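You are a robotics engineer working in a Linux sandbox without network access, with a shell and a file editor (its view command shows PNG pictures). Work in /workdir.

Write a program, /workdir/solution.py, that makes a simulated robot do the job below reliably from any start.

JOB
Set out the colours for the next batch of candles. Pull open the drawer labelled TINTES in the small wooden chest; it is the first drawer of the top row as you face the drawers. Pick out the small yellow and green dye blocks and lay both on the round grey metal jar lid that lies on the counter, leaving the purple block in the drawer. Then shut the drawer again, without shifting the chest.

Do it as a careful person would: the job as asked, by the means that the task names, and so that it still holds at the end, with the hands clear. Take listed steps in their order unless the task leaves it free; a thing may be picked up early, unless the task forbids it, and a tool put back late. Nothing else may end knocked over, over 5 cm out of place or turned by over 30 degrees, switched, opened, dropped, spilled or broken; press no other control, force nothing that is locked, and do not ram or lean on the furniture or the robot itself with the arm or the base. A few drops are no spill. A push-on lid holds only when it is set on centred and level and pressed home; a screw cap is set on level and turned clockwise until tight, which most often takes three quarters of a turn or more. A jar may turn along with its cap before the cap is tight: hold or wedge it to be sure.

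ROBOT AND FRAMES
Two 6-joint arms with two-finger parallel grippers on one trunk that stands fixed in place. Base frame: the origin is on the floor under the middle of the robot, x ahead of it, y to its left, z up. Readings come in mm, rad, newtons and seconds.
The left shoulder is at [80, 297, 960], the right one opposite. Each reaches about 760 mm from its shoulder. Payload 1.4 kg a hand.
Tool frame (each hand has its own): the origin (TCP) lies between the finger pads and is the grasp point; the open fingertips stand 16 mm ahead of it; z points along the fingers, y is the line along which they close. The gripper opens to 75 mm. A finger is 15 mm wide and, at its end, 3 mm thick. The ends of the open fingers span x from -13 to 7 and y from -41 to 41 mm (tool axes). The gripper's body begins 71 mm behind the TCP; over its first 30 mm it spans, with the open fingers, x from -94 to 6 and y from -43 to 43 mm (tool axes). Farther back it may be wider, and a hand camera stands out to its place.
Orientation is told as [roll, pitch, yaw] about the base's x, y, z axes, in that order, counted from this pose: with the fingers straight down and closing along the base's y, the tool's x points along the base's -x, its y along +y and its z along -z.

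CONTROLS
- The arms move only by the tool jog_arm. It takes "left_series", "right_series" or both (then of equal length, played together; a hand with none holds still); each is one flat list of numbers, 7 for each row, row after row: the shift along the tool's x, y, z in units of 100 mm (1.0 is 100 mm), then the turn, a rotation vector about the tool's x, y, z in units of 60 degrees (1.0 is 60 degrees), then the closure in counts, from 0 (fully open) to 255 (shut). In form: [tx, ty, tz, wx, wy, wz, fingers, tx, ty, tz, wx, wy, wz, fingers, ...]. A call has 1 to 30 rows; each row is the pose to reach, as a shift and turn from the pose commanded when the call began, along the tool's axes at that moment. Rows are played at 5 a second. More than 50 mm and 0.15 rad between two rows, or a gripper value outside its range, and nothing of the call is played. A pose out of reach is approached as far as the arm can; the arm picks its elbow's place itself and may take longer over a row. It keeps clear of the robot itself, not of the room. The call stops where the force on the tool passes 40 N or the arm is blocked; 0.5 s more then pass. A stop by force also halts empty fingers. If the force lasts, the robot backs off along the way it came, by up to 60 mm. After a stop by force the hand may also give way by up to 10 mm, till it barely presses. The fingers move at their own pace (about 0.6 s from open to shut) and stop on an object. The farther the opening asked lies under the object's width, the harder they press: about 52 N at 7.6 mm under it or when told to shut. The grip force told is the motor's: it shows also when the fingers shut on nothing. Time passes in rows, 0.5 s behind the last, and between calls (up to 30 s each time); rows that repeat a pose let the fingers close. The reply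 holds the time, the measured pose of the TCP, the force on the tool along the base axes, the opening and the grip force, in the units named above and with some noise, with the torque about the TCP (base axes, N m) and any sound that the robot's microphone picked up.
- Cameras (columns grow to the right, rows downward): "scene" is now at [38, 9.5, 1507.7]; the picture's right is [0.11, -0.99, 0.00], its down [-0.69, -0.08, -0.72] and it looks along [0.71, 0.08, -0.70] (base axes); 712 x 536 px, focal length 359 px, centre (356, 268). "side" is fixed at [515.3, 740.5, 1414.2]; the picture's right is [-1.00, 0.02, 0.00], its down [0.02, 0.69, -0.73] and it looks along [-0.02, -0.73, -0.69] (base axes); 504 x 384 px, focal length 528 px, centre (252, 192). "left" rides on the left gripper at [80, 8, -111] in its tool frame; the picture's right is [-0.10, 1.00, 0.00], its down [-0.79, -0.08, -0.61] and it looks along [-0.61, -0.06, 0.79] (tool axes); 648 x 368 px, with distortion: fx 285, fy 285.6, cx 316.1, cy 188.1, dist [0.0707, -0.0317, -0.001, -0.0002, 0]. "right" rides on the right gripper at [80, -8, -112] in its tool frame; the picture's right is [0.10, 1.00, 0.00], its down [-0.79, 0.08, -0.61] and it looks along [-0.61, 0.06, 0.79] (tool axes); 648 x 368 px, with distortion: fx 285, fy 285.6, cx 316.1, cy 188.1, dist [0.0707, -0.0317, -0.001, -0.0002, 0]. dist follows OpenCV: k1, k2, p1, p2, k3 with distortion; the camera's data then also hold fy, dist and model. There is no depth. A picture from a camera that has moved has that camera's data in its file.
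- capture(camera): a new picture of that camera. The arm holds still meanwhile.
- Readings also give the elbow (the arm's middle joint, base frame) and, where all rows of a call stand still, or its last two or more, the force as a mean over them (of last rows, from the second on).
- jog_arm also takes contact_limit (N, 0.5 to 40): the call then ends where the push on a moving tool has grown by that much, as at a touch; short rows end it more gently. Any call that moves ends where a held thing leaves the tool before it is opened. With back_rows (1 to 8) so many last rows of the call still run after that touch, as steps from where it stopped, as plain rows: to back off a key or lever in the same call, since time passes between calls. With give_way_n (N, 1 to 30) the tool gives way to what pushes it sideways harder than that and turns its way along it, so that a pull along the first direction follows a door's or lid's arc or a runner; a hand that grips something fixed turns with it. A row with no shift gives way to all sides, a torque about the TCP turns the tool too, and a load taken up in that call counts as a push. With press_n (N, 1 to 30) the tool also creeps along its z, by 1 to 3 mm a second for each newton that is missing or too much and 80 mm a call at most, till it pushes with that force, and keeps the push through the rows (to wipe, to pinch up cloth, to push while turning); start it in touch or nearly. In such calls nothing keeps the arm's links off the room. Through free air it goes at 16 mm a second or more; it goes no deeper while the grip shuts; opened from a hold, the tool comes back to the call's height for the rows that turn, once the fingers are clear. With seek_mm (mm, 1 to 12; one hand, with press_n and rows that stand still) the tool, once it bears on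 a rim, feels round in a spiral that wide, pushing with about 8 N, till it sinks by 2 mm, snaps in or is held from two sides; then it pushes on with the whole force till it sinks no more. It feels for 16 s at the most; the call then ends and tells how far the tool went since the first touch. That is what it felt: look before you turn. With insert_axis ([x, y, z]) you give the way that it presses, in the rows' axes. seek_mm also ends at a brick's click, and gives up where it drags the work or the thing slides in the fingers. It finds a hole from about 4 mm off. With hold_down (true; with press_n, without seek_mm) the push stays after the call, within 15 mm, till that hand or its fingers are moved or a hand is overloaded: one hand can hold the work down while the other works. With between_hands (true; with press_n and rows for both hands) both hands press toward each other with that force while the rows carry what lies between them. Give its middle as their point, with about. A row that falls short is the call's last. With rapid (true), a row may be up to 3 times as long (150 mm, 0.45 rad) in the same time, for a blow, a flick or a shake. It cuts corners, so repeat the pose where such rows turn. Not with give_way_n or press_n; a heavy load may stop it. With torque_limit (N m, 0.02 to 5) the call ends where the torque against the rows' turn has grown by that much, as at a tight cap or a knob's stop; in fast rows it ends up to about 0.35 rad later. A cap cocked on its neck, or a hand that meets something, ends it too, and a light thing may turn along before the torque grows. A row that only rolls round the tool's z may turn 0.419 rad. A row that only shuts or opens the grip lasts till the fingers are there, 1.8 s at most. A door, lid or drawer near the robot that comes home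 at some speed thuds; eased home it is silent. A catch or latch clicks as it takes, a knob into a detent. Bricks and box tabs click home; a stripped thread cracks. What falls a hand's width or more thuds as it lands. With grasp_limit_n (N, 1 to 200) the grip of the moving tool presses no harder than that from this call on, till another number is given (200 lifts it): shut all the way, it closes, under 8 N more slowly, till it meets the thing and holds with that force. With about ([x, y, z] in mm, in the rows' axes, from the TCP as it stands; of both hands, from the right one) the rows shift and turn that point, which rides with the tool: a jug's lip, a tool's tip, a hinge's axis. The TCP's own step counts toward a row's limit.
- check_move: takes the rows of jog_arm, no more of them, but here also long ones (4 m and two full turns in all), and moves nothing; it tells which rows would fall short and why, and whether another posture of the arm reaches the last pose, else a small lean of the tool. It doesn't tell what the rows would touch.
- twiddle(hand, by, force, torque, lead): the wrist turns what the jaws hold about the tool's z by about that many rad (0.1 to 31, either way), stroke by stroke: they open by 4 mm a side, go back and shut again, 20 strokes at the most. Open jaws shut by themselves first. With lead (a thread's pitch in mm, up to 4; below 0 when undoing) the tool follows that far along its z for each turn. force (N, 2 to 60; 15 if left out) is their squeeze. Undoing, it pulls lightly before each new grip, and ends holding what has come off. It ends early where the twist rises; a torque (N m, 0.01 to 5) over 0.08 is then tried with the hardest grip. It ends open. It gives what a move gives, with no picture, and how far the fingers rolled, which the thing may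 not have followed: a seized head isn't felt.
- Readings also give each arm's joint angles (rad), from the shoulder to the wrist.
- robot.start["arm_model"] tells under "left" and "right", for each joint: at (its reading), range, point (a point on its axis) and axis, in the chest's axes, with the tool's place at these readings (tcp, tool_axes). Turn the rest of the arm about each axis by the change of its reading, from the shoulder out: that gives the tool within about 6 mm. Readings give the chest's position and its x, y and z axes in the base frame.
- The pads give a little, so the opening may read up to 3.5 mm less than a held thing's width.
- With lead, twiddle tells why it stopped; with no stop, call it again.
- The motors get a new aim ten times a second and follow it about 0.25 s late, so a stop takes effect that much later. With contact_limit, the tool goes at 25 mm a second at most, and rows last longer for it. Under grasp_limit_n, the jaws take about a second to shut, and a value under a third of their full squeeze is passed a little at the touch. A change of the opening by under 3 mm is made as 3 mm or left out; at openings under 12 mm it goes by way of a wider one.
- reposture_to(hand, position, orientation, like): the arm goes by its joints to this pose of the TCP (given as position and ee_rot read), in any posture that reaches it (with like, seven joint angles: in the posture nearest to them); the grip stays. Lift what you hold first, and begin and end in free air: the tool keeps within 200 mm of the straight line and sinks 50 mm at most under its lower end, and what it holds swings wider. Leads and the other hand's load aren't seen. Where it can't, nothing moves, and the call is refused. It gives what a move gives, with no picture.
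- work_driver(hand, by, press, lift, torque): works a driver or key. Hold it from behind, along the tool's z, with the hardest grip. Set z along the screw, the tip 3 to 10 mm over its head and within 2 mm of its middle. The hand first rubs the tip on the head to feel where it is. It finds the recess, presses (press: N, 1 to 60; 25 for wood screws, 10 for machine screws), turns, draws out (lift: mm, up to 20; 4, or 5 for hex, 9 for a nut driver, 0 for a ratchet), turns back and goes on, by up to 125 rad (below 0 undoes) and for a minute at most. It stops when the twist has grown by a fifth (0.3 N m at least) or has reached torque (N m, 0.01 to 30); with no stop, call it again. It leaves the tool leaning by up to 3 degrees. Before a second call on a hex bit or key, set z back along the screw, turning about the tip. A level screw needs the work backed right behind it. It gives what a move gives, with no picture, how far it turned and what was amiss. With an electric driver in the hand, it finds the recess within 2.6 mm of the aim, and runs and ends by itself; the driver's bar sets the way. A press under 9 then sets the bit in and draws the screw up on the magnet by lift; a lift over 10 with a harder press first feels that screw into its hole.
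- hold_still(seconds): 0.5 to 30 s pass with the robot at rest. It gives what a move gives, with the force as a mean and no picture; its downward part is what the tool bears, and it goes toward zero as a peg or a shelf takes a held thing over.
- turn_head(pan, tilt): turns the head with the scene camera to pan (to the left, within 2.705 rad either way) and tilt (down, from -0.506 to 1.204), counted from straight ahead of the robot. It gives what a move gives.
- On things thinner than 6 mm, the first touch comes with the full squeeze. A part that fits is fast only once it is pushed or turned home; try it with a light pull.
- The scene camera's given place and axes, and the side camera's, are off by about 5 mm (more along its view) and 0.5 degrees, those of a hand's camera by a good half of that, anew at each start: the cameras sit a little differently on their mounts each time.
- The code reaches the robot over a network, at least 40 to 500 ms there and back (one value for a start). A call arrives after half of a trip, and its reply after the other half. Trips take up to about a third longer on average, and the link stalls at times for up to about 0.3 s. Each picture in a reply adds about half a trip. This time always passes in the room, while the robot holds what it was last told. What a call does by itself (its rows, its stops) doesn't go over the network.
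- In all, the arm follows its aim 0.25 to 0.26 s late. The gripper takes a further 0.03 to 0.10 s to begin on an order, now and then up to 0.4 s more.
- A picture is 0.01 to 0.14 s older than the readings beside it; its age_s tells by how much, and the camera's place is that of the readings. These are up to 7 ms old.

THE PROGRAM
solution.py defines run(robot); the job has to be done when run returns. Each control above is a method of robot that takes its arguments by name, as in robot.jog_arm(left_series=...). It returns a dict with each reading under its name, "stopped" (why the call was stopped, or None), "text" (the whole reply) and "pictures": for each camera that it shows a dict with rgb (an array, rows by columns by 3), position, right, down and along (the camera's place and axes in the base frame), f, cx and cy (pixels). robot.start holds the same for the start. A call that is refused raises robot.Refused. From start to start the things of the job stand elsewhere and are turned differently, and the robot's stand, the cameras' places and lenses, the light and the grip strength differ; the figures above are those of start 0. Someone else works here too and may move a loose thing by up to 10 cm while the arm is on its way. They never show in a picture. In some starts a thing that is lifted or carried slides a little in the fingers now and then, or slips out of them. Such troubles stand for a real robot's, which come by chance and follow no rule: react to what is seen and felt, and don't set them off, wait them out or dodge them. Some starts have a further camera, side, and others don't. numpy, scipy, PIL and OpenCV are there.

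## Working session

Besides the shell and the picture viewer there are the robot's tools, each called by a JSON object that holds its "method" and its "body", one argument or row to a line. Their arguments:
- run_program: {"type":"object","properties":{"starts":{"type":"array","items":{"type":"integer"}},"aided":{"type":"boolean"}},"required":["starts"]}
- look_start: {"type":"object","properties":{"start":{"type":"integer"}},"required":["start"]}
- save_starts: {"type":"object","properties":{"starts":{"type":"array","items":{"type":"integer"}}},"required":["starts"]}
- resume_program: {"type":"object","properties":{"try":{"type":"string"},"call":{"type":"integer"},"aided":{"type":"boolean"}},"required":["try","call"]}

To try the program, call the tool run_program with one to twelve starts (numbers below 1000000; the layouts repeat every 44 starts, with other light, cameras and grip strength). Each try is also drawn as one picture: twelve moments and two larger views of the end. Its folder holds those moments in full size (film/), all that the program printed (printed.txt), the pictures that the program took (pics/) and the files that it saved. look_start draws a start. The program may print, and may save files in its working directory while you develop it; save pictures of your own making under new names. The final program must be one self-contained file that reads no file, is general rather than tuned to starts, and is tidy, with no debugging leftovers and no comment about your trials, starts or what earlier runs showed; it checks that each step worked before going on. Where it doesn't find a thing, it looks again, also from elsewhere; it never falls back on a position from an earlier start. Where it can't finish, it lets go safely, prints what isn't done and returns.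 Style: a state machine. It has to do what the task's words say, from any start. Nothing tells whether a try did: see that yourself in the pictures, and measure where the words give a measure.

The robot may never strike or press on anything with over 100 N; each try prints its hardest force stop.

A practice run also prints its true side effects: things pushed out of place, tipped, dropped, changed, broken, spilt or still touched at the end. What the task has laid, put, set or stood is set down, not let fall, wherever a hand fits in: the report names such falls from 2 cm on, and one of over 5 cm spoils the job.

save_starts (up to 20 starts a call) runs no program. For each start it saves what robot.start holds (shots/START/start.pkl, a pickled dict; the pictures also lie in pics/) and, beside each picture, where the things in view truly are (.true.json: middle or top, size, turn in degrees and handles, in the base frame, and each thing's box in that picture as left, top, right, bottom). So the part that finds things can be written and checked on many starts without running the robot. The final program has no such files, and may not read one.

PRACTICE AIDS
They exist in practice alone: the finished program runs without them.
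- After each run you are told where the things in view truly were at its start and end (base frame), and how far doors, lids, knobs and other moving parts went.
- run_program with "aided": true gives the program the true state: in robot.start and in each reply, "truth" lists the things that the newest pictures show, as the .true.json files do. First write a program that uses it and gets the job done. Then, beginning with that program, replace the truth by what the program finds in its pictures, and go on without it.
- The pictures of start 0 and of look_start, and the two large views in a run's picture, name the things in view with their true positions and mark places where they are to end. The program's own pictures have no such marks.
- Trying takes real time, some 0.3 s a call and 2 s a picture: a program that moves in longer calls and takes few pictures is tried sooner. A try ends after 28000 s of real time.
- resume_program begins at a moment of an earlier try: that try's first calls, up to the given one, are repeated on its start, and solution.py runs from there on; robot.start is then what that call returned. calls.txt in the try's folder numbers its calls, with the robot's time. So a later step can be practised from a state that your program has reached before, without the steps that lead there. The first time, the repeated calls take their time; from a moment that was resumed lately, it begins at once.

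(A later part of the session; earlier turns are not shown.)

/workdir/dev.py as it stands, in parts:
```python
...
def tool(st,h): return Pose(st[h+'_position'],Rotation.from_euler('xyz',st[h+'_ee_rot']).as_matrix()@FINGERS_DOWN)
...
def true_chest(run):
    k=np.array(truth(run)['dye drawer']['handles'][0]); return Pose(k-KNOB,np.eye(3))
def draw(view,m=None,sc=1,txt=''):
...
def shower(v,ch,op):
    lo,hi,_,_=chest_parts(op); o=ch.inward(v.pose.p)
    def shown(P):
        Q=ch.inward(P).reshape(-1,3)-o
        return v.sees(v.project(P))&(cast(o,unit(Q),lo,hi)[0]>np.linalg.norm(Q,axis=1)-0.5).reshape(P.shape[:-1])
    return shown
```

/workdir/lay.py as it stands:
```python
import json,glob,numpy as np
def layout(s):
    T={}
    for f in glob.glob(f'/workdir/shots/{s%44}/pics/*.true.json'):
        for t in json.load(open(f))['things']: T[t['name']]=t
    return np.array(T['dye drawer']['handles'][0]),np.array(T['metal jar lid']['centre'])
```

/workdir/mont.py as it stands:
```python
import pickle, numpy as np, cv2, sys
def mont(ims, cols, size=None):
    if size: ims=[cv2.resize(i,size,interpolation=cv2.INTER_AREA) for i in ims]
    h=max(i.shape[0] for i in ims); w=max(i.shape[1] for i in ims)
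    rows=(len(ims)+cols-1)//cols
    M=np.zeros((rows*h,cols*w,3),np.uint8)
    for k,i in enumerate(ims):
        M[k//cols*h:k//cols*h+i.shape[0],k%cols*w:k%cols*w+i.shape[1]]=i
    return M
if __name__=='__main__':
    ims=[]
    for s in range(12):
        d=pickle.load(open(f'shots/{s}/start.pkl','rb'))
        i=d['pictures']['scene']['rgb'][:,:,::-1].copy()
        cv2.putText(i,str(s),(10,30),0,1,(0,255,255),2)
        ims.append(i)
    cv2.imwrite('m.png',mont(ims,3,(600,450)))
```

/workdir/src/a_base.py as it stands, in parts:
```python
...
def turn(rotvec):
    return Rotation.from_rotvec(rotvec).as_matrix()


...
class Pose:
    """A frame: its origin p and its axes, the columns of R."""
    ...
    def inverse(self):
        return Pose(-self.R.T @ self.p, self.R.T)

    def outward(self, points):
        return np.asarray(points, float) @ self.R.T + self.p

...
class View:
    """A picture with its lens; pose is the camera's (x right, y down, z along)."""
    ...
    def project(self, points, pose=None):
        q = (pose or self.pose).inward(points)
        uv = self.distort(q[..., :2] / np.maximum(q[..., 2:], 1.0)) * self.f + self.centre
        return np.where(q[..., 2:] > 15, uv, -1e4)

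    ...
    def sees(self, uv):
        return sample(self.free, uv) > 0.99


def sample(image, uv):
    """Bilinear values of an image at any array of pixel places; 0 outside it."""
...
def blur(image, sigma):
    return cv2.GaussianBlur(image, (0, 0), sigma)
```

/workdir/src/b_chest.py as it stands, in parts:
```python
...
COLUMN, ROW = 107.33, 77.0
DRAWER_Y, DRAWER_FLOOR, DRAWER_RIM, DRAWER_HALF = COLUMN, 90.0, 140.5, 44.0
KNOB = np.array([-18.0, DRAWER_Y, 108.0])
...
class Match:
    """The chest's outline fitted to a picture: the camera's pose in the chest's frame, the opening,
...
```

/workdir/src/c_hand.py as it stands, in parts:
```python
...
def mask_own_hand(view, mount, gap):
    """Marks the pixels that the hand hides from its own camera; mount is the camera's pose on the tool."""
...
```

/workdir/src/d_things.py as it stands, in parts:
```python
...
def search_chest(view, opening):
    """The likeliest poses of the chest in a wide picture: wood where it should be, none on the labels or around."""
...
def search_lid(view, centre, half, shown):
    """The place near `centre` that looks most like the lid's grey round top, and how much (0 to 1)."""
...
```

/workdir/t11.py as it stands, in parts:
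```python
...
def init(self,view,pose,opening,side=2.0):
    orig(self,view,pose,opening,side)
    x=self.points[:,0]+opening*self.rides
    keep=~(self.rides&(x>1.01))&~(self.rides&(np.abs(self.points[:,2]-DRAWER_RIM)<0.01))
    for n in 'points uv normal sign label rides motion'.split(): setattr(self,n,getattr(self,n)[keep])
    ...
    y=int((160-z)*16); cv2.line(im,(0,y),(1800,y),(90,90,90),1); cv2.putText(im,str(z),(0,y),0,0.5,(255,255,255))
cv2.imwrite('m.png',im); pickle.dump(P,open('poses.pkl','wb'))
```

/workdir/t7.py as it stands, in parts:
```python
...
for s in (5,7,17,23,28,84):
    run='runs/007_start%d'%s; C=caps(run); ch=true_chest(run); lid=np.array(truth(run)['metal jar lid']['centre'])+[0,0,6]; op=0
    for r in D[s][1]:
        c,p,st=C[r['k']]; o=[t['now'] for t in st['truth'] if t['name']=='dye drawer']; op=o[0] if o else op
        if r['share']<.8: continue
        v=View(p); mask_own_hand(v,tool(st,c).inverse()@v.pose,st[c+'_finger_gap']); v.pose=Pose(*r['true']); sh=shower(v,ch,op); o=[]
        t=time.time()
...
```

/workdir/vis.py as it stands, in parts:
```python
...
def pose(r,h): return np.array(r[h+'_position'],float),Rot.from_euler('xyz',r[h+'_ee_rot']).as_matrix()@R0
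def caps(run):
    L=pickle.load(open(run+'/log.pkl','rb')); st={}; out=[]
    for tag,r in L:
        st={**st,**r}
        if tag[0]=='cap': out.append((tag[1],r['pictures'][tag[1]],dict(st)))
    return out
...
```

View /workdir/m.png

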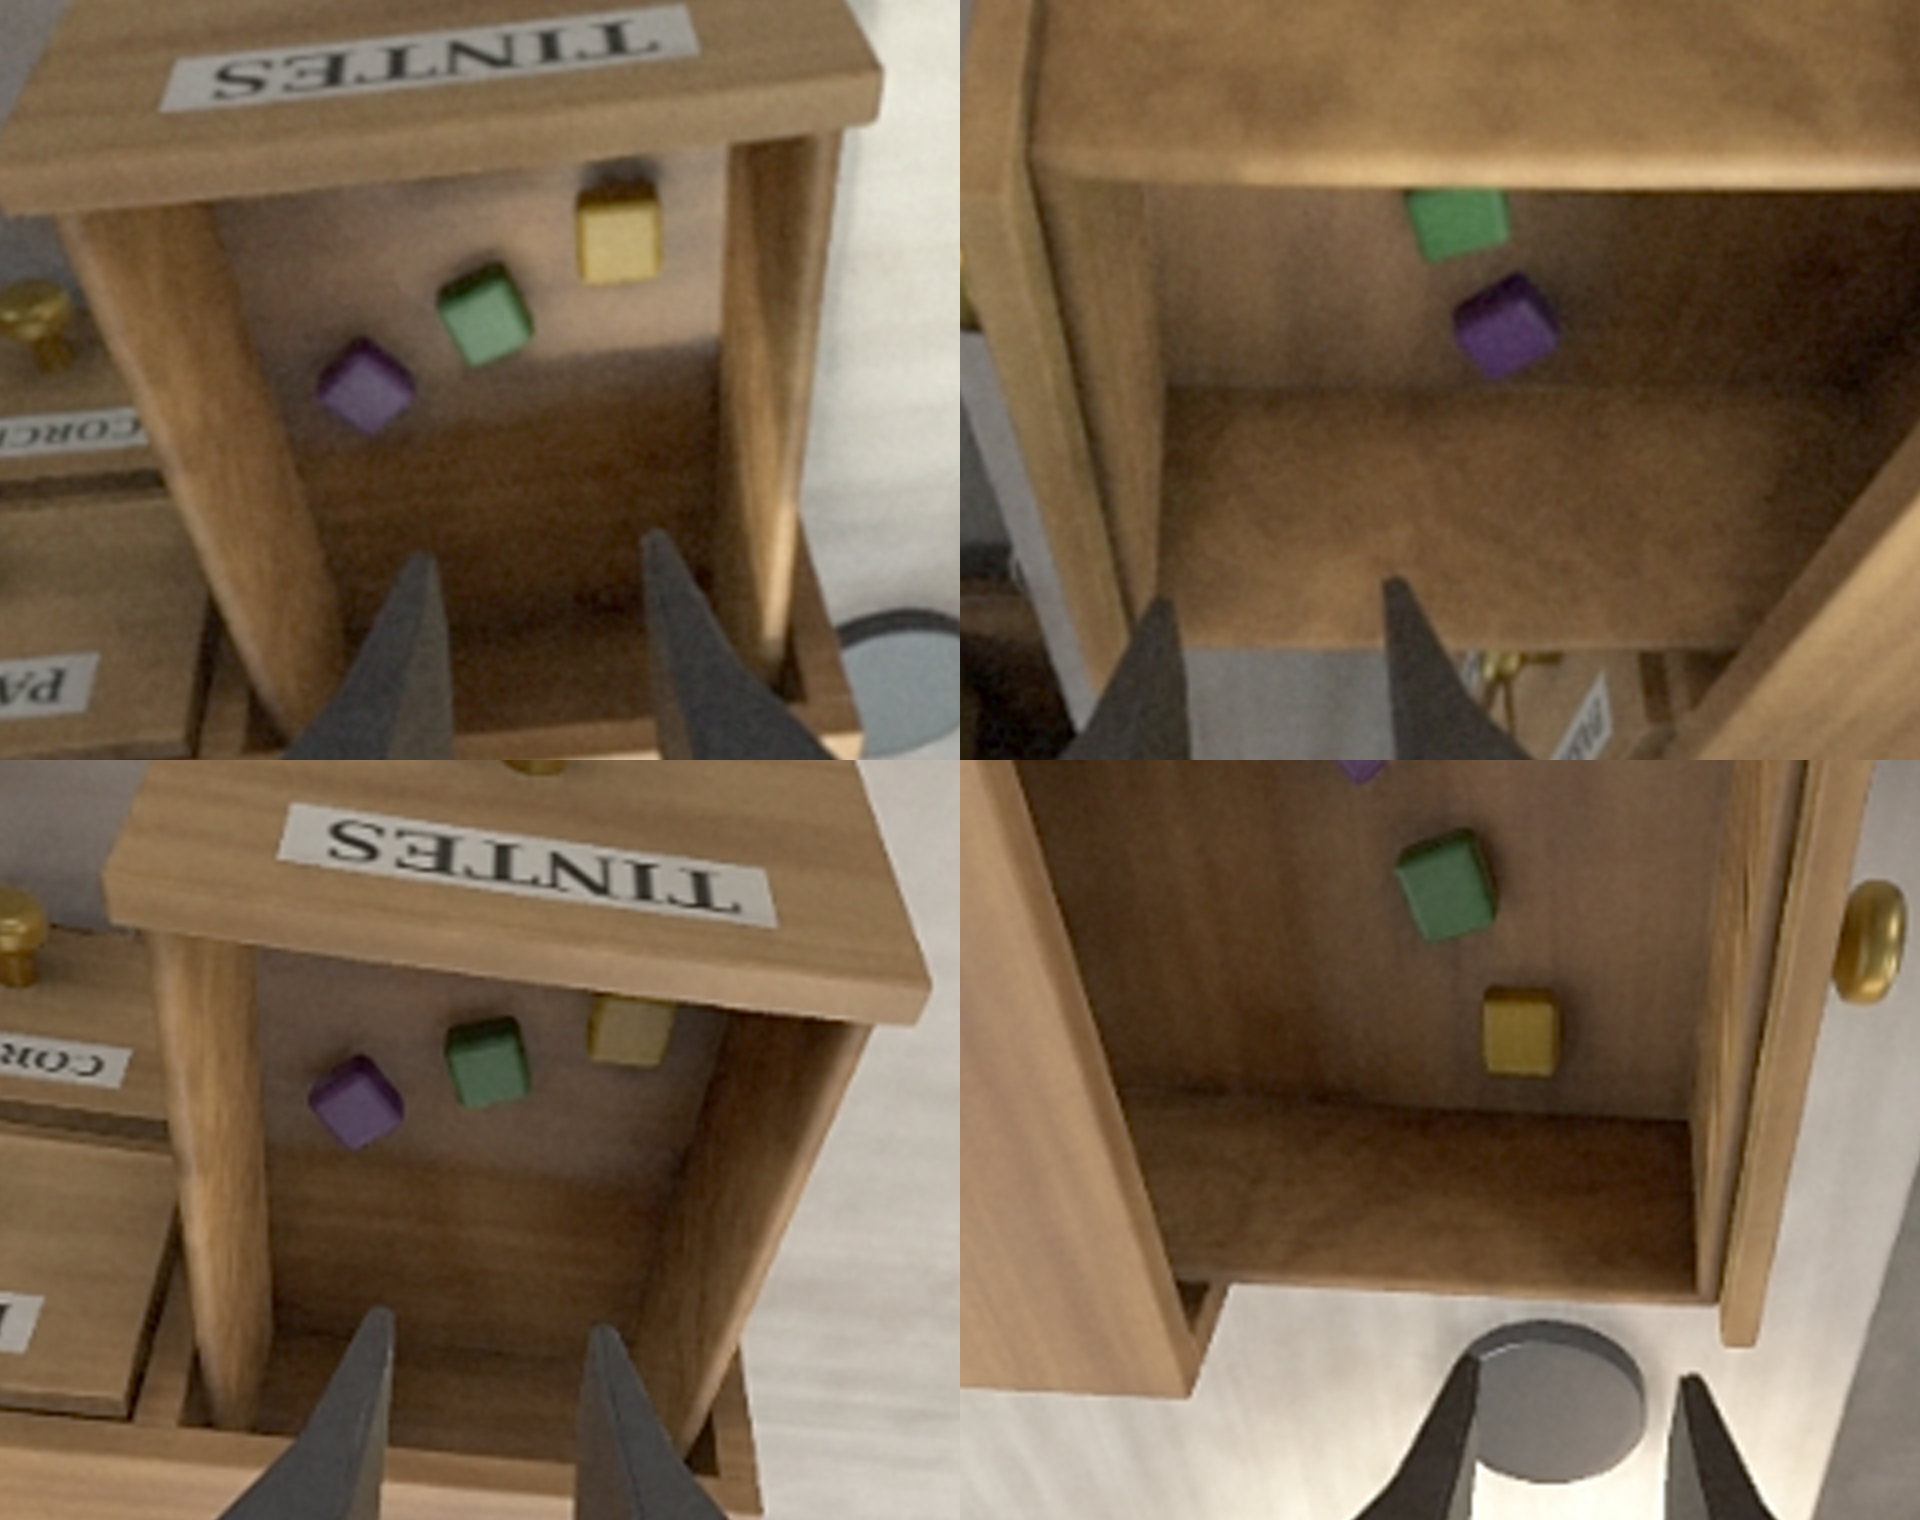

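```bash
cd /workdir; sed -i 's/keep=~(self.rides&(x>1.01))&~(self.rides&/R=self.rides>0; keep=~(R\&(x>1.01))\&~(R\&/' t11.py; python t11.py && python -c "
import cv2; im=cv2.imread('m.png'); cv2.imwrite('m.png',cv2.resize(im,None,fx=0.75,fy=0.75,interpolation=cv2.INTER_AREA))"
```

```text
5 8 [-190.  102.  294.] [ 0.22  0.26 -0.01] 340 0.97 [0.26 0.4  0.33]
5 9 [-188.  102.  268.] [0.03 0.1  0.15] 303 0.98 [0.24 0.35 0.29]
5 10 [-169.  102.  273.] [0.28 0.7  0.04] 282 0.92 [0.21 0.41 0.31]
5 11 [-186.   83.  272.] [-0.37  0.    0.53] 331 0.97 [0.23 0.38 0.27]
5 12 [-187.  118.  275.] [ 0.31  0.18 -0.08] 275 0.98 [0.26 0.35 0.33]
5 13 [-189.  102.  289.] [0.17 0.23 0.03] 333 0.96 [0.26 0.39 0.33]
5 14 [-207.  100.  253.] [0.18 0.24 0.24] 295 0.99 [0.2  0.37 0.28]
5 15 [-159.   24.  275.] [ 0.48  0.12 -0.61] 120 0.97 [0.3  0.94 0.55]
5 16 [-76. -20. 266.] [ 0.04  1.64 -0.17] 46 0.92 [1.18 2.5  1.36]
5 17 [-76. -19. 241.] [1.34 2.47 0.36] 35 0.74 [1.17 2.09 0.98]
5 18 [-72.  25. 305.] [-0.52  0.57  0.01] 42 0.91 [1.4  3.24 1.37]
5 19 [-173.  159.  281.] [0.34 0.05 0.11] 346 0.92 [0.2  0.29 0.36]
5 20 [-201.  116.  239.] [0.17 0.13 0.15] 305 0.98 [0.21 0.29 0.26]
5 21 [-154.  187.  275.] [ 0.14 -0.06  0.13] 273 0.91 [0.16 0.33 0.38]
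5 22 [-73. 233. 265.] [-0.41 -2.29  0.27] 118 0.89 [0.41 1.34 0.41]
5 23 [-76. 231. 225.] [-0.16 -0.08  0.11] 63 0.95 [0.47 0.38 0.27]
7 8 [-211.  104.  245.] [-0.01  0.01  0.08] 294 0.98 [0.23 0.35 0.28]
7 9 [-166.   30.  280.] [ 0.11  0.16 -0.11] 120 0.93 [0.28 0.95 0.49]
7 10 [-83. -20. 272.] [-0.37  0.69  0.07] 50 0.94 [0.91 2.29 1.16]
7 11 [-84. -19. 228.] [-0.2   0.34  0.25] 42 1.0 [1.26 2.36 0.64]
7 12 [-174.  119.  298.] [ 0.29  0.19 -0.12] 337 0.92 [0.25 0.36 0.36]
7 13 [-174.  119.  268.] [ 0.31  0.16 -0.08] 305 0.93 [0.22 0.29 0.3 ]
7 14 [-154.  118.  280.] [ 0.45  0.37 -0.19] 278 0.89 [0.2  0.31 0.33]
7 15 [-172.  137.  272.] [ 0.32  0.08 -0.09] 268 0.92 [0.24 0.28 0.34]
7 16 [-172.  101.  279.] [0.19 0.25 0.04] 340 0.94 [0.22 0.34 0.3 ]
7 17 [-171.  116.  287.] [ 0.28  0.19 -0.1 ] 323 0.91 [0.23 0.33 0.33]
7 18 [-195.  121.  250.] [0.3  0.17 0.08] 299 0.97 [0.2  0.28 0.28]
7 19 [-148.  188.  279.] [ 0.17 -0.03  0.09] 254 0.95 [0.18 0.34 0.4 ]
7 20 [-72. 233. 267.] [-0.17 -2.4   0.04] 117 0.9 [0.43 1.33 0.49]
7 21 [-71. 231. 240.] [-0.35 -0.97  0.2 ] 70 0.96 [0.52 0.39 0.36]
7 22 [-56. 183. 285.] [ 0.04 -0.51 -0.08] 57 0.8 [0.44 1.07 0.42]
7 23 [-162.   60.  283.] [ 0.48  2.17 -0.01] 213 0.96 [0.18 0.46 0.26]
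17 8 [-210.  102.  237.] [0.1  0.04 0.08] 330 0.95 [0.21 0.31 0.25]
28 8 [-186.   98.  299.] [ 0.2   0.27 -0.  ] 324 0.96 [0.26 0.41 0.33]
28 9 [-185.   98.  270.] [0.13 0.12 0.08] 284 0.97 [0.24 0.36 0.29]
28 10 [-166.   98.  281.] [0.32 0.64 0.09] 272 0.9 [0.21 0.43 0.31]
28 11 [-185.   78.  270.] [0.21 0.23 0.01] 318 0.97 [0.22 0.37 0.26]
28 12 [-183.  114.  278.] [ 0.32  0.2  -0.07] 270 0.96 [0.25 0.37 0.32]
28 13 [-184.  100.  287.] [0.1  0.23 0.02] 305 0.94 [0.25 0.38 0.32]
28 14 [-206.   95.  250.] [0.18 0.06 0.15] 285 0.99 [0.2  0.36 0.27]
28 15 [-155.   24.  279.] [ 0.42 -0.31 -0.57] 114 0.97 [0.33 0.98 0.54]
28 16 [-70. -19. 266.] [-0.26  0.7   0.25] 46 0.98 [1.18 2.47 1.49]
28 17 [-74. -19. 239.] [ 2.38  2.67 -0.21] 43 0.96 [0.99 1.55 0.8 ]
28 18 [-67.  22. 301.] [ 0.17  1.31 -0.51] 43 0.98 [1.24 2.89 1.34]
28 19 [-172.  154.  285.] [ 0.42 -0.13  0.18] 339 0.94 [0.24 0.29 0.35]
28 20 [-206.  113.  249.] [0.12 0.15 0.21] 326 0.95 [0.2  0.31 0.28]
28 21 [-157.  183.  276.] [ 0.03 -0.14  0.14] 291 0.95 [0.17 0.33 0.36]
28 22 [-76. 227. 270.] [-0.13 -2.28 -0.06] 133 0.9 [0.39 1.21 0.55]
28 23 [-76. 223. 226.] [-0.2  -0.13  0.12] 73 0.97 [0.49 0.41 0.31]
84 8 [-183.   88.  301.] [0.18 0.3  0.08] 332 0.95 [0.25 0.4  0.32]
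84 9 [-181.   89.  274.] [0.01 0.12 0.24] 313 0.97 [0.23 0.34 0.28]
84 10 [-162.   89.  280.] [0.1  0.26 0.32] 302 0.93 [0.21 0.35 0.28]
84 11 [-180.   71.  275.] [ 0.27  0.26 -0.02] 333 0.95 [0.22 0.39 0.26]
84 12 [-180.  104.  282.] [0.26 0.19 0.  ] 294 0.97 [0.24 0.36 0.31]
84 13 [-181.   90.  292.] [0.08 0.16 0.15] 322 0.94 [0.24 0.38 0.31]
84 14 [-204.   85.  252.] [0.22 0.14 0.1 ] 311 0.98 [0.19 0.35 0.24]
84 15 [-150.   13.  278.] [ 0.4  -0.25 -0.56] 131 0.98 [0.26 0.72 0.49]
84 16 [-67. -23. 267.] [-0.61 -1.01  0.31] 34 0.72 [1.19 2.55 1.72]
84 17 [-63. -21. 244.] [-0.73  0.63 -0.02] 36 0.8 [1.88 1.84 3.46]
84 18 [-60.  15. 305.] [ 1.51  1.06 -0.64] 42 1.0 [1.15 2.03 1.12]
84 19 [-171.  147.  284.] [ 0.48 -0.07  0.21] 322 0.93 [0.27 0.29 0.35]
84 20 [-174.  144.  262.] [ 0.85  0.27 -0.46] 110 0.42 [0.41 0.41 0.58]
84 21 [-192.  125.  245.] [0.26 0.12 0.03] 268 0.97 [0.21 0.28 0.29]
84 22 [-146.  197.  276.] [ 0.09 -0.03  0.06] 244 0.92 [0.18 0.31 0.39]
84 23 [-68. 241. 266.] [-0.29 -3.28  0.16] 99 0.88 [0.44 0.36 0.39]
84 24 [-63. 242. 233.] [0.03 0.05 0.06] 41 0.87 [0.82 0.52 0.53]
84 25 [-60. 349. 190.] [0.12 0.08 0.04] 85 0.96 [0.67 0.53 0.54]
```

View /workdir/m.png

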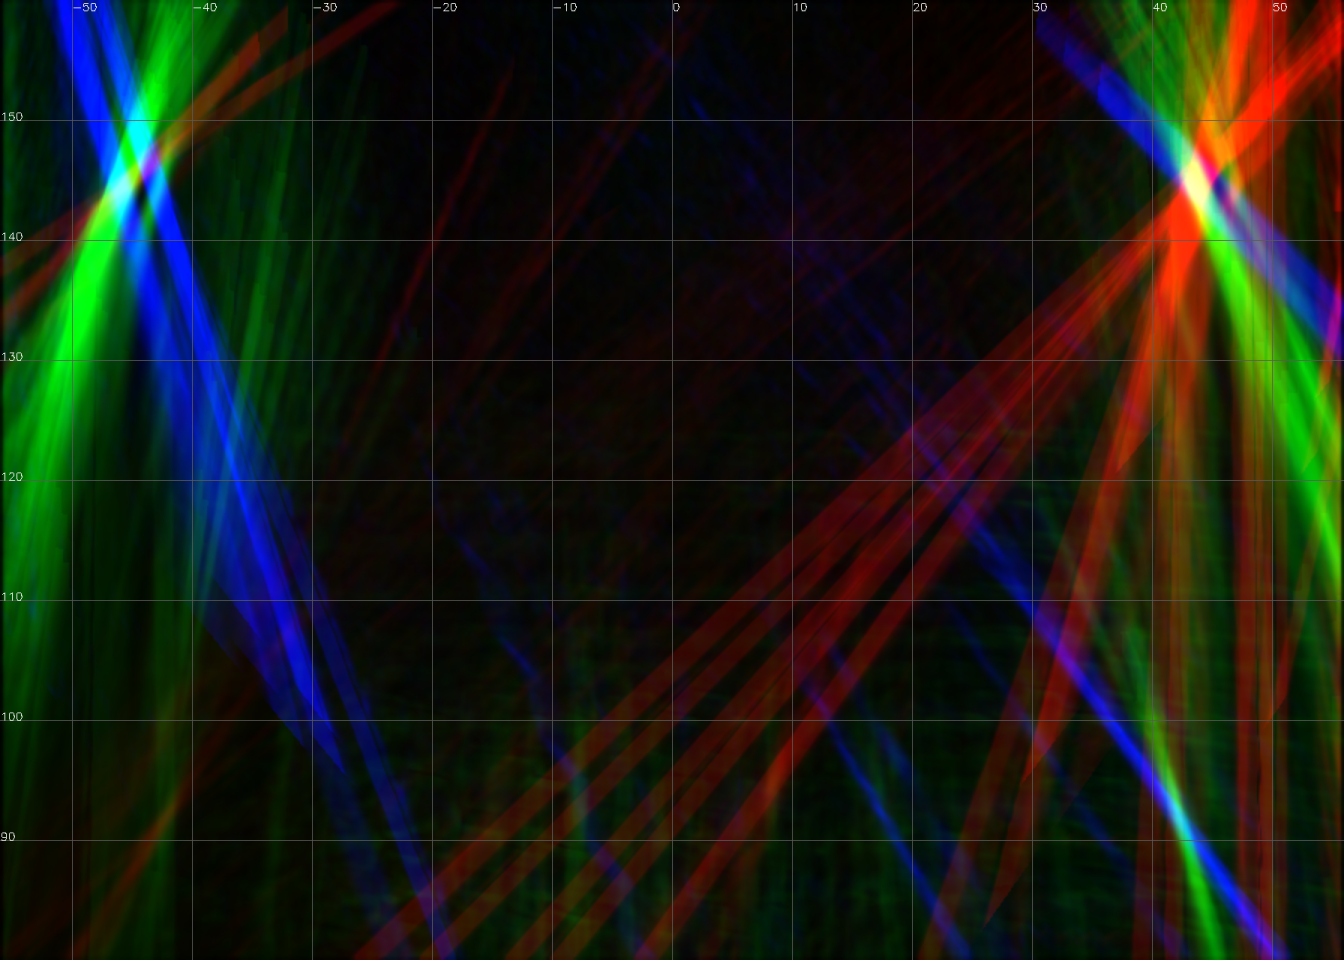

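```bash
cd /workdir; sed -i 's/DRAWER_RIM, DRAWER_HALF = COLUMN, 90.0, 140.5, 44.0/DRAWER_RIM, DRAWER_HALF = COLUMN, 90.0, 144.3, 42.5/' src/b_chest.py; cat > t12.py <<'E'
from dev import *
D=pickle.load(open('an1.pkl','rb'))
xs=np.arange(-30,50,0.125); zs=np.arange(80,160,0.125)
acc=np.zeros((len(zs),len(xs),3),np.float32); n=0; P={}
for s in (5,7,17,23,28,84):
    run='runs/007_start%d'%s; C=caps(run); ch=true_chest(run); op=0
    for r in D[s][1]:
        c,p,st=C[r['k']]; o=[t['now'] for t in st['truth'] if t['name']=='dye drawer']; op=o[0] if o else op
        cp=ch.inverse()@Pose(*r['true'])
        if op<50 or cp.p[2]<180 or np.linalg.norm(cp.p-[-50,107,120])>260: continue
        v=View(p); mask_own_hand(v,tool(st,c).inverse()@v.pose,st[c+'_finger_gap'])
        m=Match(v,cp,op,np.diag([3,3,3,.02,.02,.02,0.1])**2,search=False)
        if m.share<0.8: continue
        P[s,r['k']]=(m.pose.p,m.pose.R,op)
        G=np.stack(np.broadcast_arrays(xs[None]-op,DRAWER_Y,zs[:,None]),-1).astype(float)
        tot=0;cnt=0
        for y in np.arange(-36,36,4):
            uv=v.project(G+[0,y,0],m.pose); w=v.sees(uv)
            tot=tot+np.log(sample(v.rgb,uv)+10)*w[...,None]; cnt=cnt+w
        mean=np.float32(tot/np.maximum(cnt,1)[...,None]); mean=blur(mean,1.5)
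        g=np.sqrt(sum((d**2).sum(-1) for d in np.gradient(mean,axis=(0,1))))*cv2.erode(np.float32(cnt==cnt.max()),np.ones((15,15)))
        g=np.clip(g/0.04,0,1)**2
        k=0 if m.pose.p[0]+op>0 else (2 if m.pose.p[0]+op<-90 else 1)
        acc[...,k]+=g; n+=1
im=(255*np.clip(acc/np.percentile(acc,99.5,axis=(0,1)),0,1)).astype(np.uint8)[::-1]
im=cv2.resize(im,None,fx=1.5,fy=1.5)
for y in range(-20,51,10):
    x=int((y+30)*12); cv2.line(im,(x,0),(x,1280),(90,90,90),1); cv2.putText(im,str(y),(x,14),0,0.5,(255,255,255))
for z in range(90,160,10):
    y=int((160-z)*12); cv2.line(im,(0,y),(1800,y),(90,90,90),1); cv2.putText(im,str(z),(0,y),0,0.5,(255,255,255))
cv2.imwrite('m.png',im); pickle.dump(P,open('poses.pkl','wb'))
E
python t12.py; cat t7.py
```

```text
from dev import *
D=pickle.load(open('an1.pkl','rb'))
for s in (5,7,17,23,28,84):
    run='runs/007_start%d'%s; C=caps(run); ch=true_chest(run); lid=np.array(truth(run)['metal jar lid']['centre'])+[0,0,6]; op=0
    for r in D[s][1]:
        c,p,st=C[r['k']]; o=[t['now'] for t in st['truth'] if t['name']=='dye drawer']; op=o[0] if o else op
        if r['share']<.8: continue
        v=View(p); mask_own_hand(v,tool(st,c).inverse()@v.pose,st[c+'_finger_gap']); v.pose=Pose(*r['true']); sh=shower(v,ch,op); o=[]
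        t=time.time()
        if op>80:
          for n,P,yaw in (('yellow',(40.4,24,90),0),('green',(52.4,0,90),20)):
            P=ch.outward(np.array(P,float)+[-op,DRAWER_Y,0]); fl=level_grid(ch.outward([50-op,DRAWER_Y,90]),[50,44],1.5)
            f,sc=search_block(v,n,fl,1,sh); vis=sh(level_grid(P+[0,0,8],7,2)).mean()
            if vis>0.1 or sc>0.2:
                b,size,seen=fit_block(v,n,f,sh); b=b or Pose(P,np.eye(3)); o.append('%s v%.1f s%.2f f%.2f %s %3d%s'%(n[0],vis,sc,seen,(b.p-P)[:2].round(1),(np.degrees(np.arctan2(b.R[1,0],b.R[0,0]))-yaw+45)%90-45,'E' if size[2]>9 else ''))
        vis=sh(lid+circle(20)*36).mean()
        f,sc=search_lid(v,lid+[21,13,0],150,sh)
        if 0:
            top,share=fit_lid(v,f,4,sh); o.append('LID v%.1f s%.2f %s %.2f'%(vis,sc,(top-lid).round(1),share))
        if o: print(s,r['k'],c[0],' | '.join(o))
print(time.time()-t)
```

View /workdir/m.png

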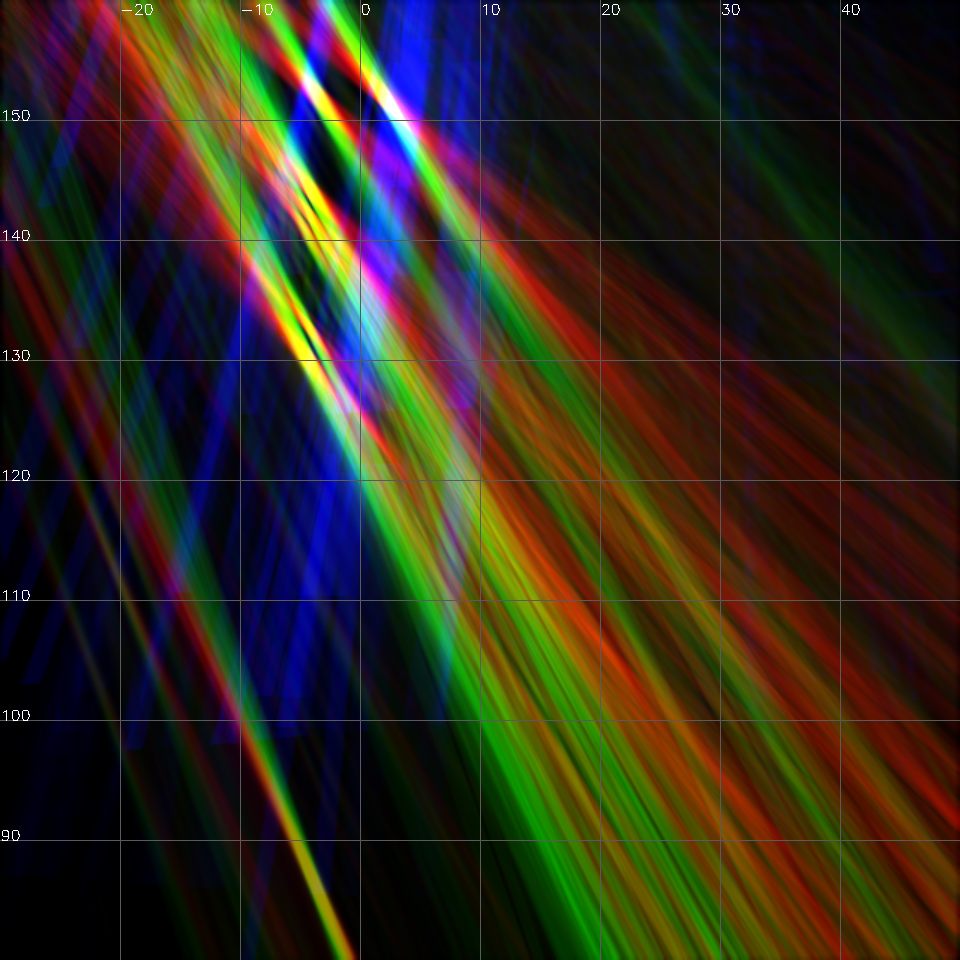

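```bash
cd /workdir; python an1.py > an1.txt; python t7.py | awk '{printf "%s\n",$0}' | grep -E "v1.0|v0.[6-9]" | cut -c1-110 | awk 'NR%2==0' | head -40
cat > t13.py <<'E'
from dev import *
from lay import layout
import json
for s in range(48):
    st=pickle.load(open('shots/%d/start.pkl'%s,'rb')); v=View(st['pictures']['scene']); k,l=layout(s); t=time.time()
    best=None
    for ch in search_chest(v,0):
        m=Match(v,ch.inverse()@v.pose,0,np.diag([12,12,3,.01,.01,.06,0.1])**2) if 0 else None
        if best is None: best=ch
    e=best.outward(KNOB)-k
    ch=Pose(k-KNOB,np.eye(3))
    f,sc=search_lid(v,[560,100,732],[300,350],shower(v,ch,0))
    print(s,e[:2].round(),np.degrees(np.arctan2(best.R[1,0],best.R[0,0])).round(),'lid',(f-l)[:2].round(),'%.2f'%sc,end=' | ' if s%3!=2 else '\n')
print(time.time()-t)
E
python t13.py
```

```text
5 9 r y v0.1 s0.16 f0.22 [ 15.1 -21. ]  18E | g v0.9 s0.84 f0.55 [-1.9  0.5]  -5
5 11 r y v0.2 s0.15 f0.12 [0.1 0.5]  -3 | g v1.0 s0.85 f0.73 [-1.4  0.5]  -5
5 13 r y v0.5 s0.47 f0.29 [-0.9  0.5]  -3 | g v1.0 s0.95 f0.76 [-1.4  0.5]  -5
5 17 r y v1.0 s0.93 f0.73 [-0.9  0. ]   0 | g v0.6 s1.00 f0.45 [-0.9 -0.5]   1
5 19 r y v0.8 s0.65 f0.54 [-0.9 -0.5]   3 | g v1.0 s0.98 f0.71 [-1.4  0.5]   1
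5 22 l y v0.0 s0.31 f0.11 [  8.6 -10. ]  15 | g v1.0 s0.95 f0.73 [-0.4  0. ]   1
7 10 r y v1.0 s0.85 f0.73 [-0.4 -0.5]   3 | g v1.0 s0.99 f0.70 [-0.4 -0.5]   1
7 12 l y v1.0 s0.78 f0.77 [0.6 0. ]   0 | g v1.0 s0.97 f0.77 [0.1 0.5]   1
7 14 l y v1.0 s0.82 f0.77 [0.6 0. ]   0 | g v1.0 s0.97 f0.78 [0.1 0. ]   1
7 16 l y v0.9 s0.84 f0.77 [0.6 0. ]   0 | g v1.0 s0.97 f0.76 [0.1 0.5]   1
7 19 l y v0.9 s0.83 f0.62 [0.6 0.5]   0 | g v1.0 s1.00 f0.74 [0.6 0.5]   1
7 21 l g v0.6 s0.78 f0.22 [0.6 3.5]   1
28 8 r y v0.8 s0.67 f0.52 [-0.9 -0.5]   0 | g v1.0 s0.95 f0.75 [-1.4  0. ]   1
28 10 r y v1.0 s0.67 f0.75 [-0.9  0. ]   0 | g v1.0 s0.95 f0.75 [-1.4  0.5]   1
28 12 r y v0.5 s0.44 f0.24 [-0.9  0. ]   0 | g v1.0 s0.96 f0.73 [-1.4  0.5]   1
28 15 r y v1.0 s0.81 f0.79 [-0.9  0. ]  -3 | g v1.0 s0.96 f0.80 [-1.4  0. ]   1
28 18 r y v1.0 s0.98 f0.76 [-0.9 -0.5]  -3 | g v1.0 s0.97 f0.78 [-1.4 -0.5]   1
28 21 l y v0.6 s0.76 f0.29 [-0.4  0. ]   3 | g v1.0 s0.99 f0.70 [-0.9  0.5]   1
84 9 r y v0.5 s0.44 f0.21 [-0.9 -0.5]   3 | g v1.0 s0.94 f0.74 [-1.4  0. ]  -5
84 11 r y v0.5 s0.47 f0.26 [-1.4  0.5]  -3 | g v0.7 s0.95 f0.53 [-1.4  0. ]  -2
84 13 r y v0.8 s0.62 f0.55 [-1.4  0. ]   0 | g v1.0 s0.94 f0.75 [-1.4  0. ]   1
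84 16 r y v1.0 s0.94 f0.73 [-0.9 -0.5]   3 | g v1.0 s0.97 f0.73 [-0.9 -0.5]   1
84 18 r y v1.0 s0.95 f0.78 [-0.4  0. ]   3 | g v1.0 s0.97 f0.72 [-0.9 -0.5]   1
84 22 l y v0.6 s0.82 f0.47 [-0.4  0. ]   3 | g v1.0 s0.98 f0.68 [-0.9  0.5]  -5
0 [ 188. -195.] 42.0 lid [ 14. -10.] 0.58 | 1 [ 5. -5.] 0.0 lid [304. 224.] 0.30 | 2 [ 8. -4.] 0.0 lid [ 7. -2.] 0.52
3 [ -3. -20.] 0.0 lid [ -9. -24.] 0.44 | 4 [271. -65.] 42.0 lid [270.  55.] 0.32 | 5 [3. 6.] 0.0 lid [191. 225.] 0.41
6 [389. -89.] 42.0 lid [4. 3.] 0.54 | 7 [ 252. -202.] 42.0 lid [ 6. 10.] 0.56 | 8 [-4.  6.] 0.0 lid [-4.  4.] 0.50
9 [427. -75.] 42.0 lid [-9. -5.] 0.52 | 10 [-4. -2.] 0.0 lid [-59. 217.] 0.28 | 11 [379. 143.] -42.0 lid [-64. 219.] 0.35
12 [-24.   4.] 0.0 lid [-79.  55.] 0.34 | 13 [ 236. -212.] 42.0 lid [16.  3.] 0.43 | 14 [246. -75.] 42.0 lid [-5.  2.] 0.38
15 [ 309. -115.] 42.0 lid [7. 2.] 0.58 | 16 [556. 189.] -42.0 lid [3. 0.] 0.49 | 17 [3. 4.] 0.0 lid [6. 8.] 0.61
18 [ 298. -107.] 42.0 lid [194. 142.] 0.38 | 19 [-1. -2.] 0.0 lid [-6. -6.] 0.41 | 20 [389. -57.] 42.0 lid [-5. 14.] 0.67
21 [-1. -9.] 0.0 lid [-241.   16.] 0.34 | 22 [-3.  4.] 0.0 lid [-4.  8.] 0.56 | 23 [7. 4.] 0.0 lid [-4.  0.] 0.71
24 [ 244. -133.] 42.0 lid [-3. -9.] 0.47 | 25 [  7. -10.] 0.0 lid [ 7. -3.] 0.54 | 26 [-1. -9.] 0.0 lid [-203.  151.] 0.34
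27 [4. 4.] 0.0 lid [-260.  143.] 0.46 | 28 [228. -34.] 42.0 lid [ 4. -7.] 0.55 | 29 [-4.  2.] 0.0 lid [-15.  -5.] 0.38
30 [128. -53.] 42.0 lid [9. 3.] 0.64 | 31 [-6. -4.] 0.0 lid [ -7. -10.] 0.57 | 32 [7. 4.] 0.0 lid [36.  5.] 0.32
33 [ 0. -4.] 0.0 lid [2. 1.] 0.57 | 34 [8. 6.] 0.0 lid [-221.   30.] 0.47 | 35 [1. 0.] 0.0 lid [0. 4.] 0.54
36 [ 228. -261.] 42.0 lid [8. 1.] 0.57 | 37 [433. -91.] 42.0 lid [203.  31.] 0.29 | 38 [400.  -1.] -12.0 lid [-14.   0.] 0.53
39 [-3.  4.] 0.0 lid [-151.   19.] 0.36 | 40 [-3.  4.] 0.0 lid [-1.  3.] 0.59 | 41 [-7.  2.] 0.0 lid [-5.  0.] 0.63
42 [-11. -20.] 0.0 lid [-170.  112.] 0.29 | 43 [-123.  -43.] 36.0 lid [-8. -7.] 0.44 | 44 [411.  13.] -42.0 lid [-6.  2.] 0.56
45 [ 194. -108.] 42.0 lid [264.  96.] 0.36 | 46 [ 8. -4.] 0.0 lid [5. 0.] 0.56 | 47 [ 5. -4.] 0.0 lid [-129.  126.] 0.34
0.7944631576538086
```

```bash
cd /workdir; cat > t14.py <<'E'
from dev import *
ims=[]
for s in (0,4,6,11,16,30,38,43,12):
    st=pickle.load(open('shots/%d/start.pkl'%s,'rb')); v=View(st['pictures']['scene'])
    ims.append(draw(v,txt=str(s)))
cv2.imwrite('m.png',mont(ims,3,(600,452)))
E
python t14.py
```

```text
(no output)
```

View /workdir/m.png

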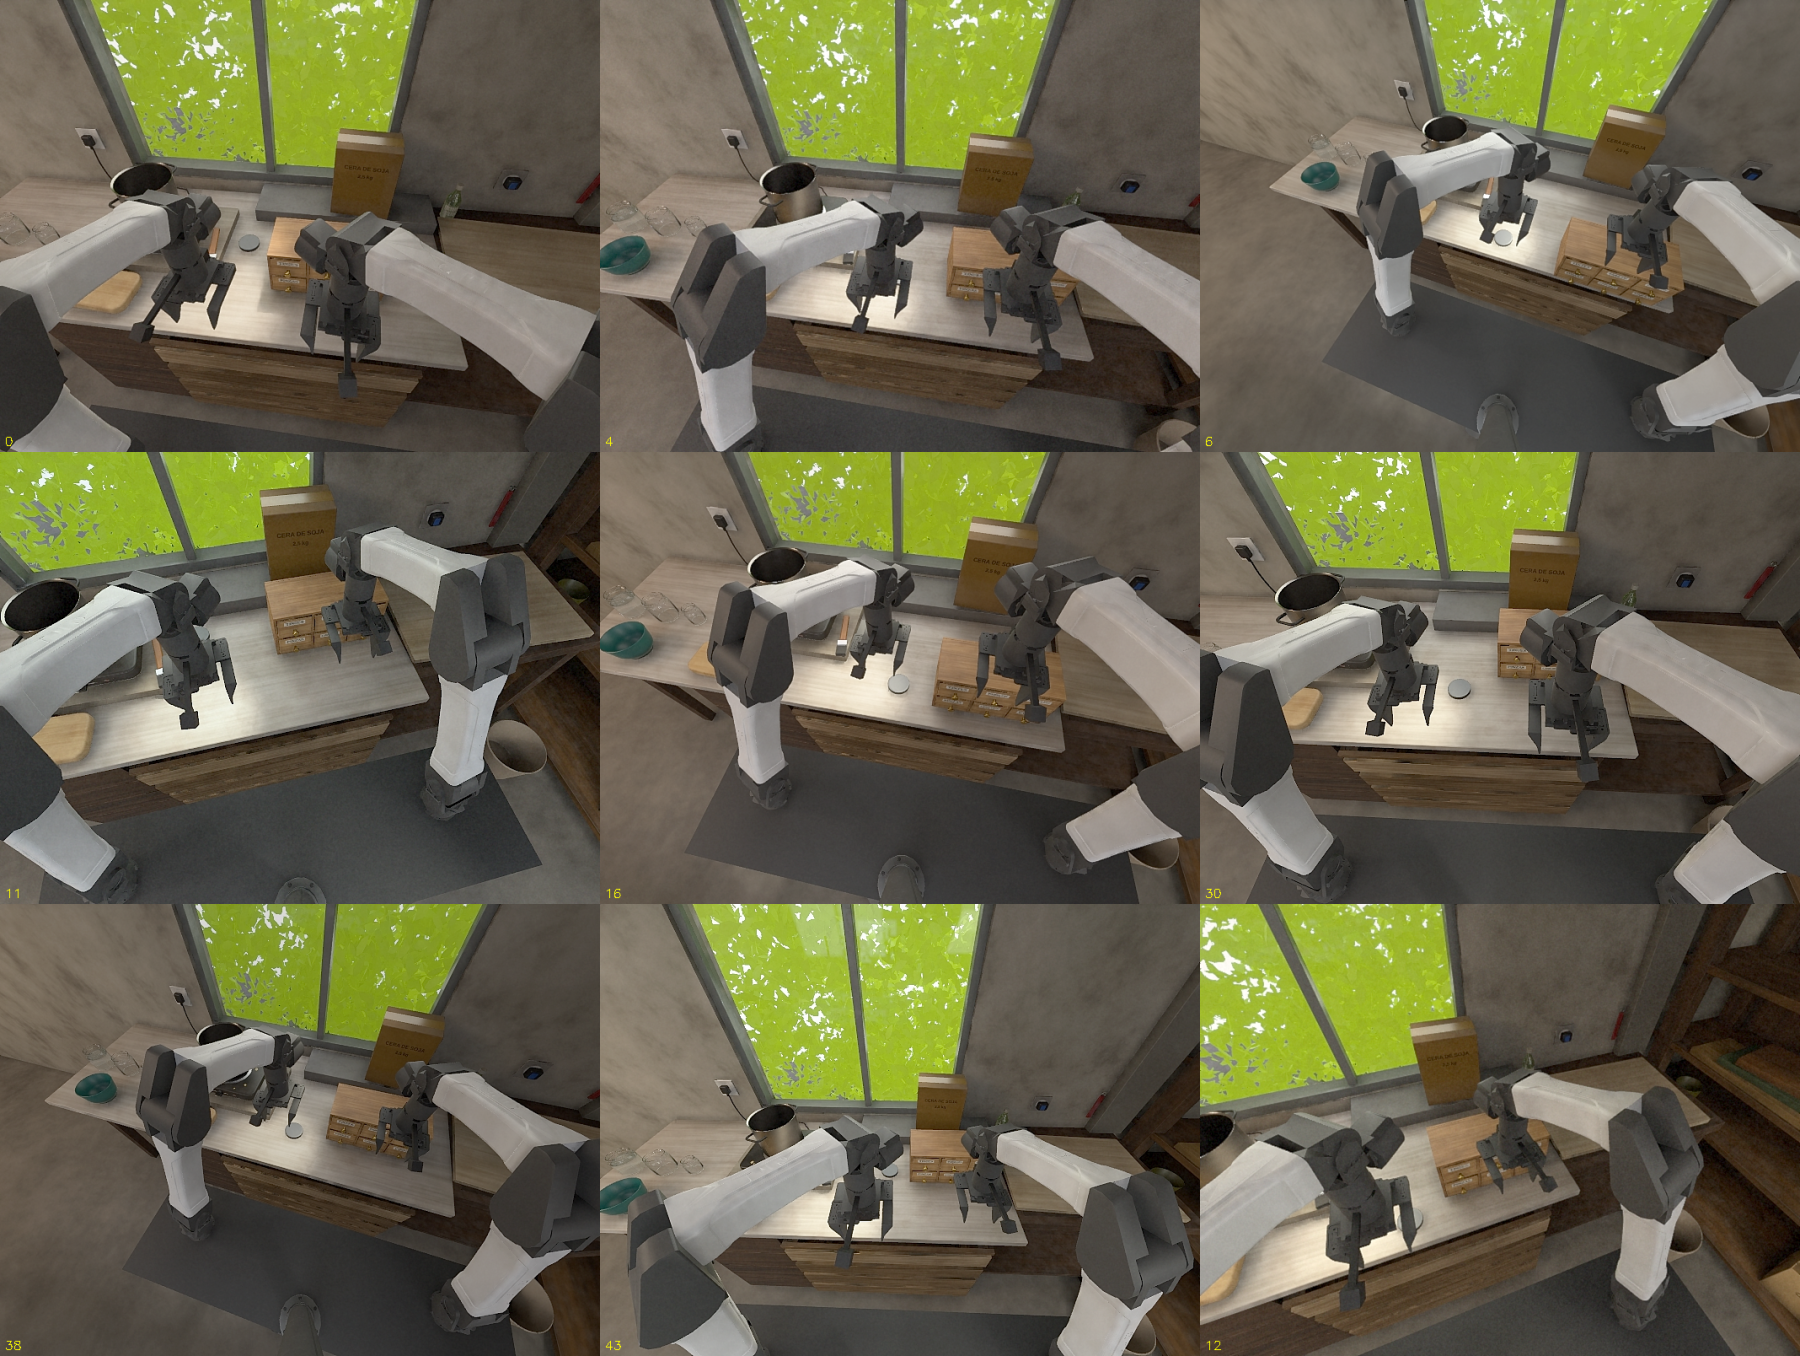

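```bash
cd /workdir; cat > t15.py <<'E'
from dev import *
from scipy.optimize import least_squares
for h in('left','right'):
  data=[]
  for run in glob.glob('runs/00[78]*'):
    st={}
    for tag,r in pickle.load(open(run+'/log.pkl','rb')):
        st.update(r)
        if h+'_position' in r: data.append((np.array(st[h+'_joint angles'])[[0,1,3,4,5,6]],tool(st,h)))
  m=pickle.load(open('shots/0/start.pkl','rb'))['arm_model'][h]
  if h=='left': print(m['range'],np.round(m['axis'],2),m['at'])
  Q=np.array([d[0] for d in data]); P=np.array([d[1].p for d in data]); R=np.array([d[1].R for d in data])
  C=np.array([(0,0,-1),(0,1,0),(1,0,0)],float).T
  def res(x,sg):
    q=Q*sg+x[9:15]; A=np.eye(3)[None]; p=x[:3]
    for k,(ax,l) in enumerate(zip((2,1,1,1,2,0),(x[3],x[4],x[5],x[6],0,0))):
        A=A@turn(np.eye(3)[ax]*q[:,k:k+1]); p=p+A[:,:,0]*l
    A=A@C; p=p+A@[x[7],0,x[8]]
    return np.c_[p-P,200*Rotation.from_matrix(A@R.transpose(0,2,1)).as_rotvec()].ravel()
  best=None
  for s5 in(1,-1):
   for s6 in (1,-1):
    sg=np.array([1,1,1,1,s5,s6]); x0=np.r_[60,300 if h=='left' else -300,960,20,264,252,74,44,166,0,-1.57,0,0,-s5*1.57,0]
    r=least_squares(res,x0,args=(sg,),max_nfev=30)
    if best is None or r.cost<best[0].cost: best=(r,sg)
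  print(h,best[1],best[0].x[:9],np.round(best[0].x[9:],4).tolist(),np.abs(best[0].fun).max(),best[0].fun.std())
for s in (0,5,23,30):
    st=pickle.load(open('shots/%d/start.pkl'%s,'rb')); print(st['chest position'],st['left_position'],st['right_position'],st['left_ee_rot'],st['arm_model']['left']['point'][0],st['arm_model']['right']['point'][0])
P=np.array([[pickle.load(open('shots/%d/start.pkl'%s,'rb'))[h+'_position'] for h in('left','right')] for s in range(44)]); print(P.min(0),P.max(0))
E
python t15.py
```

```text
[[-2.58309, 3.01942], [-1.53589, 2.05949], [0.0, 0.0], [0.03491, 3.05433], [-1.53589, 1.53589], [0.03491, 3.10669], [-2.05949, 2.05949]] [[ 0.    0.   -1.  ]
 [ 0.16  0.99  0.  ]
 [ 0.    0.    0.  ]
 [ 0.16  0.99  0.  ]
 [ 0.16  0.99  0.  ]
 [ 0.99 -0.16  0.  ]
 [-0.   -0.01  1.  ]] [0.16197, 0.07191, 0.0, 1.81427, 1.25419, 1.57795, 0.16144]
left [1 1 1 1 1 1] [ 631.84   65.73 1015.21 -709.4   241.29  253.36  370.71   64.67  -46.84] [-0.5665, -1.4669, -0.5562, 0.398, -1.6666, -0.3655] 540.3394291710512 57.846950236432036
right [ 1  1  1  1 -1  1] [  59.88 -299.94  960.18   20.05  263.99  252.27   74.17   43.96  166.26] [-0.0002, -1.571, -0.2398, 0.24, 1.5708, -0.0002] 0.8493519718119842 0.2369562074169806
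[0.1, -0.1, 960.0] [303.3, 254.4, 963.9] [272.1, -25.9, 978.8] [0.007, -0.002, 0.0] [60.0, 300.0, -40.9] [60.0, -300.0, -40.9]
[0.0, 0.0, 960.1] [308.3, 127.8, 972.8] [253.8, -472.8, 966.6] [-0.009, 0.0, -0.002] [60.0, 300.0, -40.9] [60.0, -300.0, -40.9]
[-0.0, 0.0, 959.7] [279.0, 183.9, 1013.2] [347.6, -495.8, 941.9] [0.005, 0.0, -0.003] [60.0, 300.0, -40.9] [60.0, -300.0, -40.9]
[0.0, -0.2, 959.9] [337.8, 206.0, 940.0] [255.7, -92.6, 1009.1] [0.003, -0.005, 0.0] [60.0, 300.0, -40.9] [60.0, -300.0, -40.9]
[[ 255.3   33.4  939.7]
 [ 251.2 -514.7  939.4]] [[ 384.3  291.4 1018.9]
 [ 377.7  -25.9 1019.9]]
```

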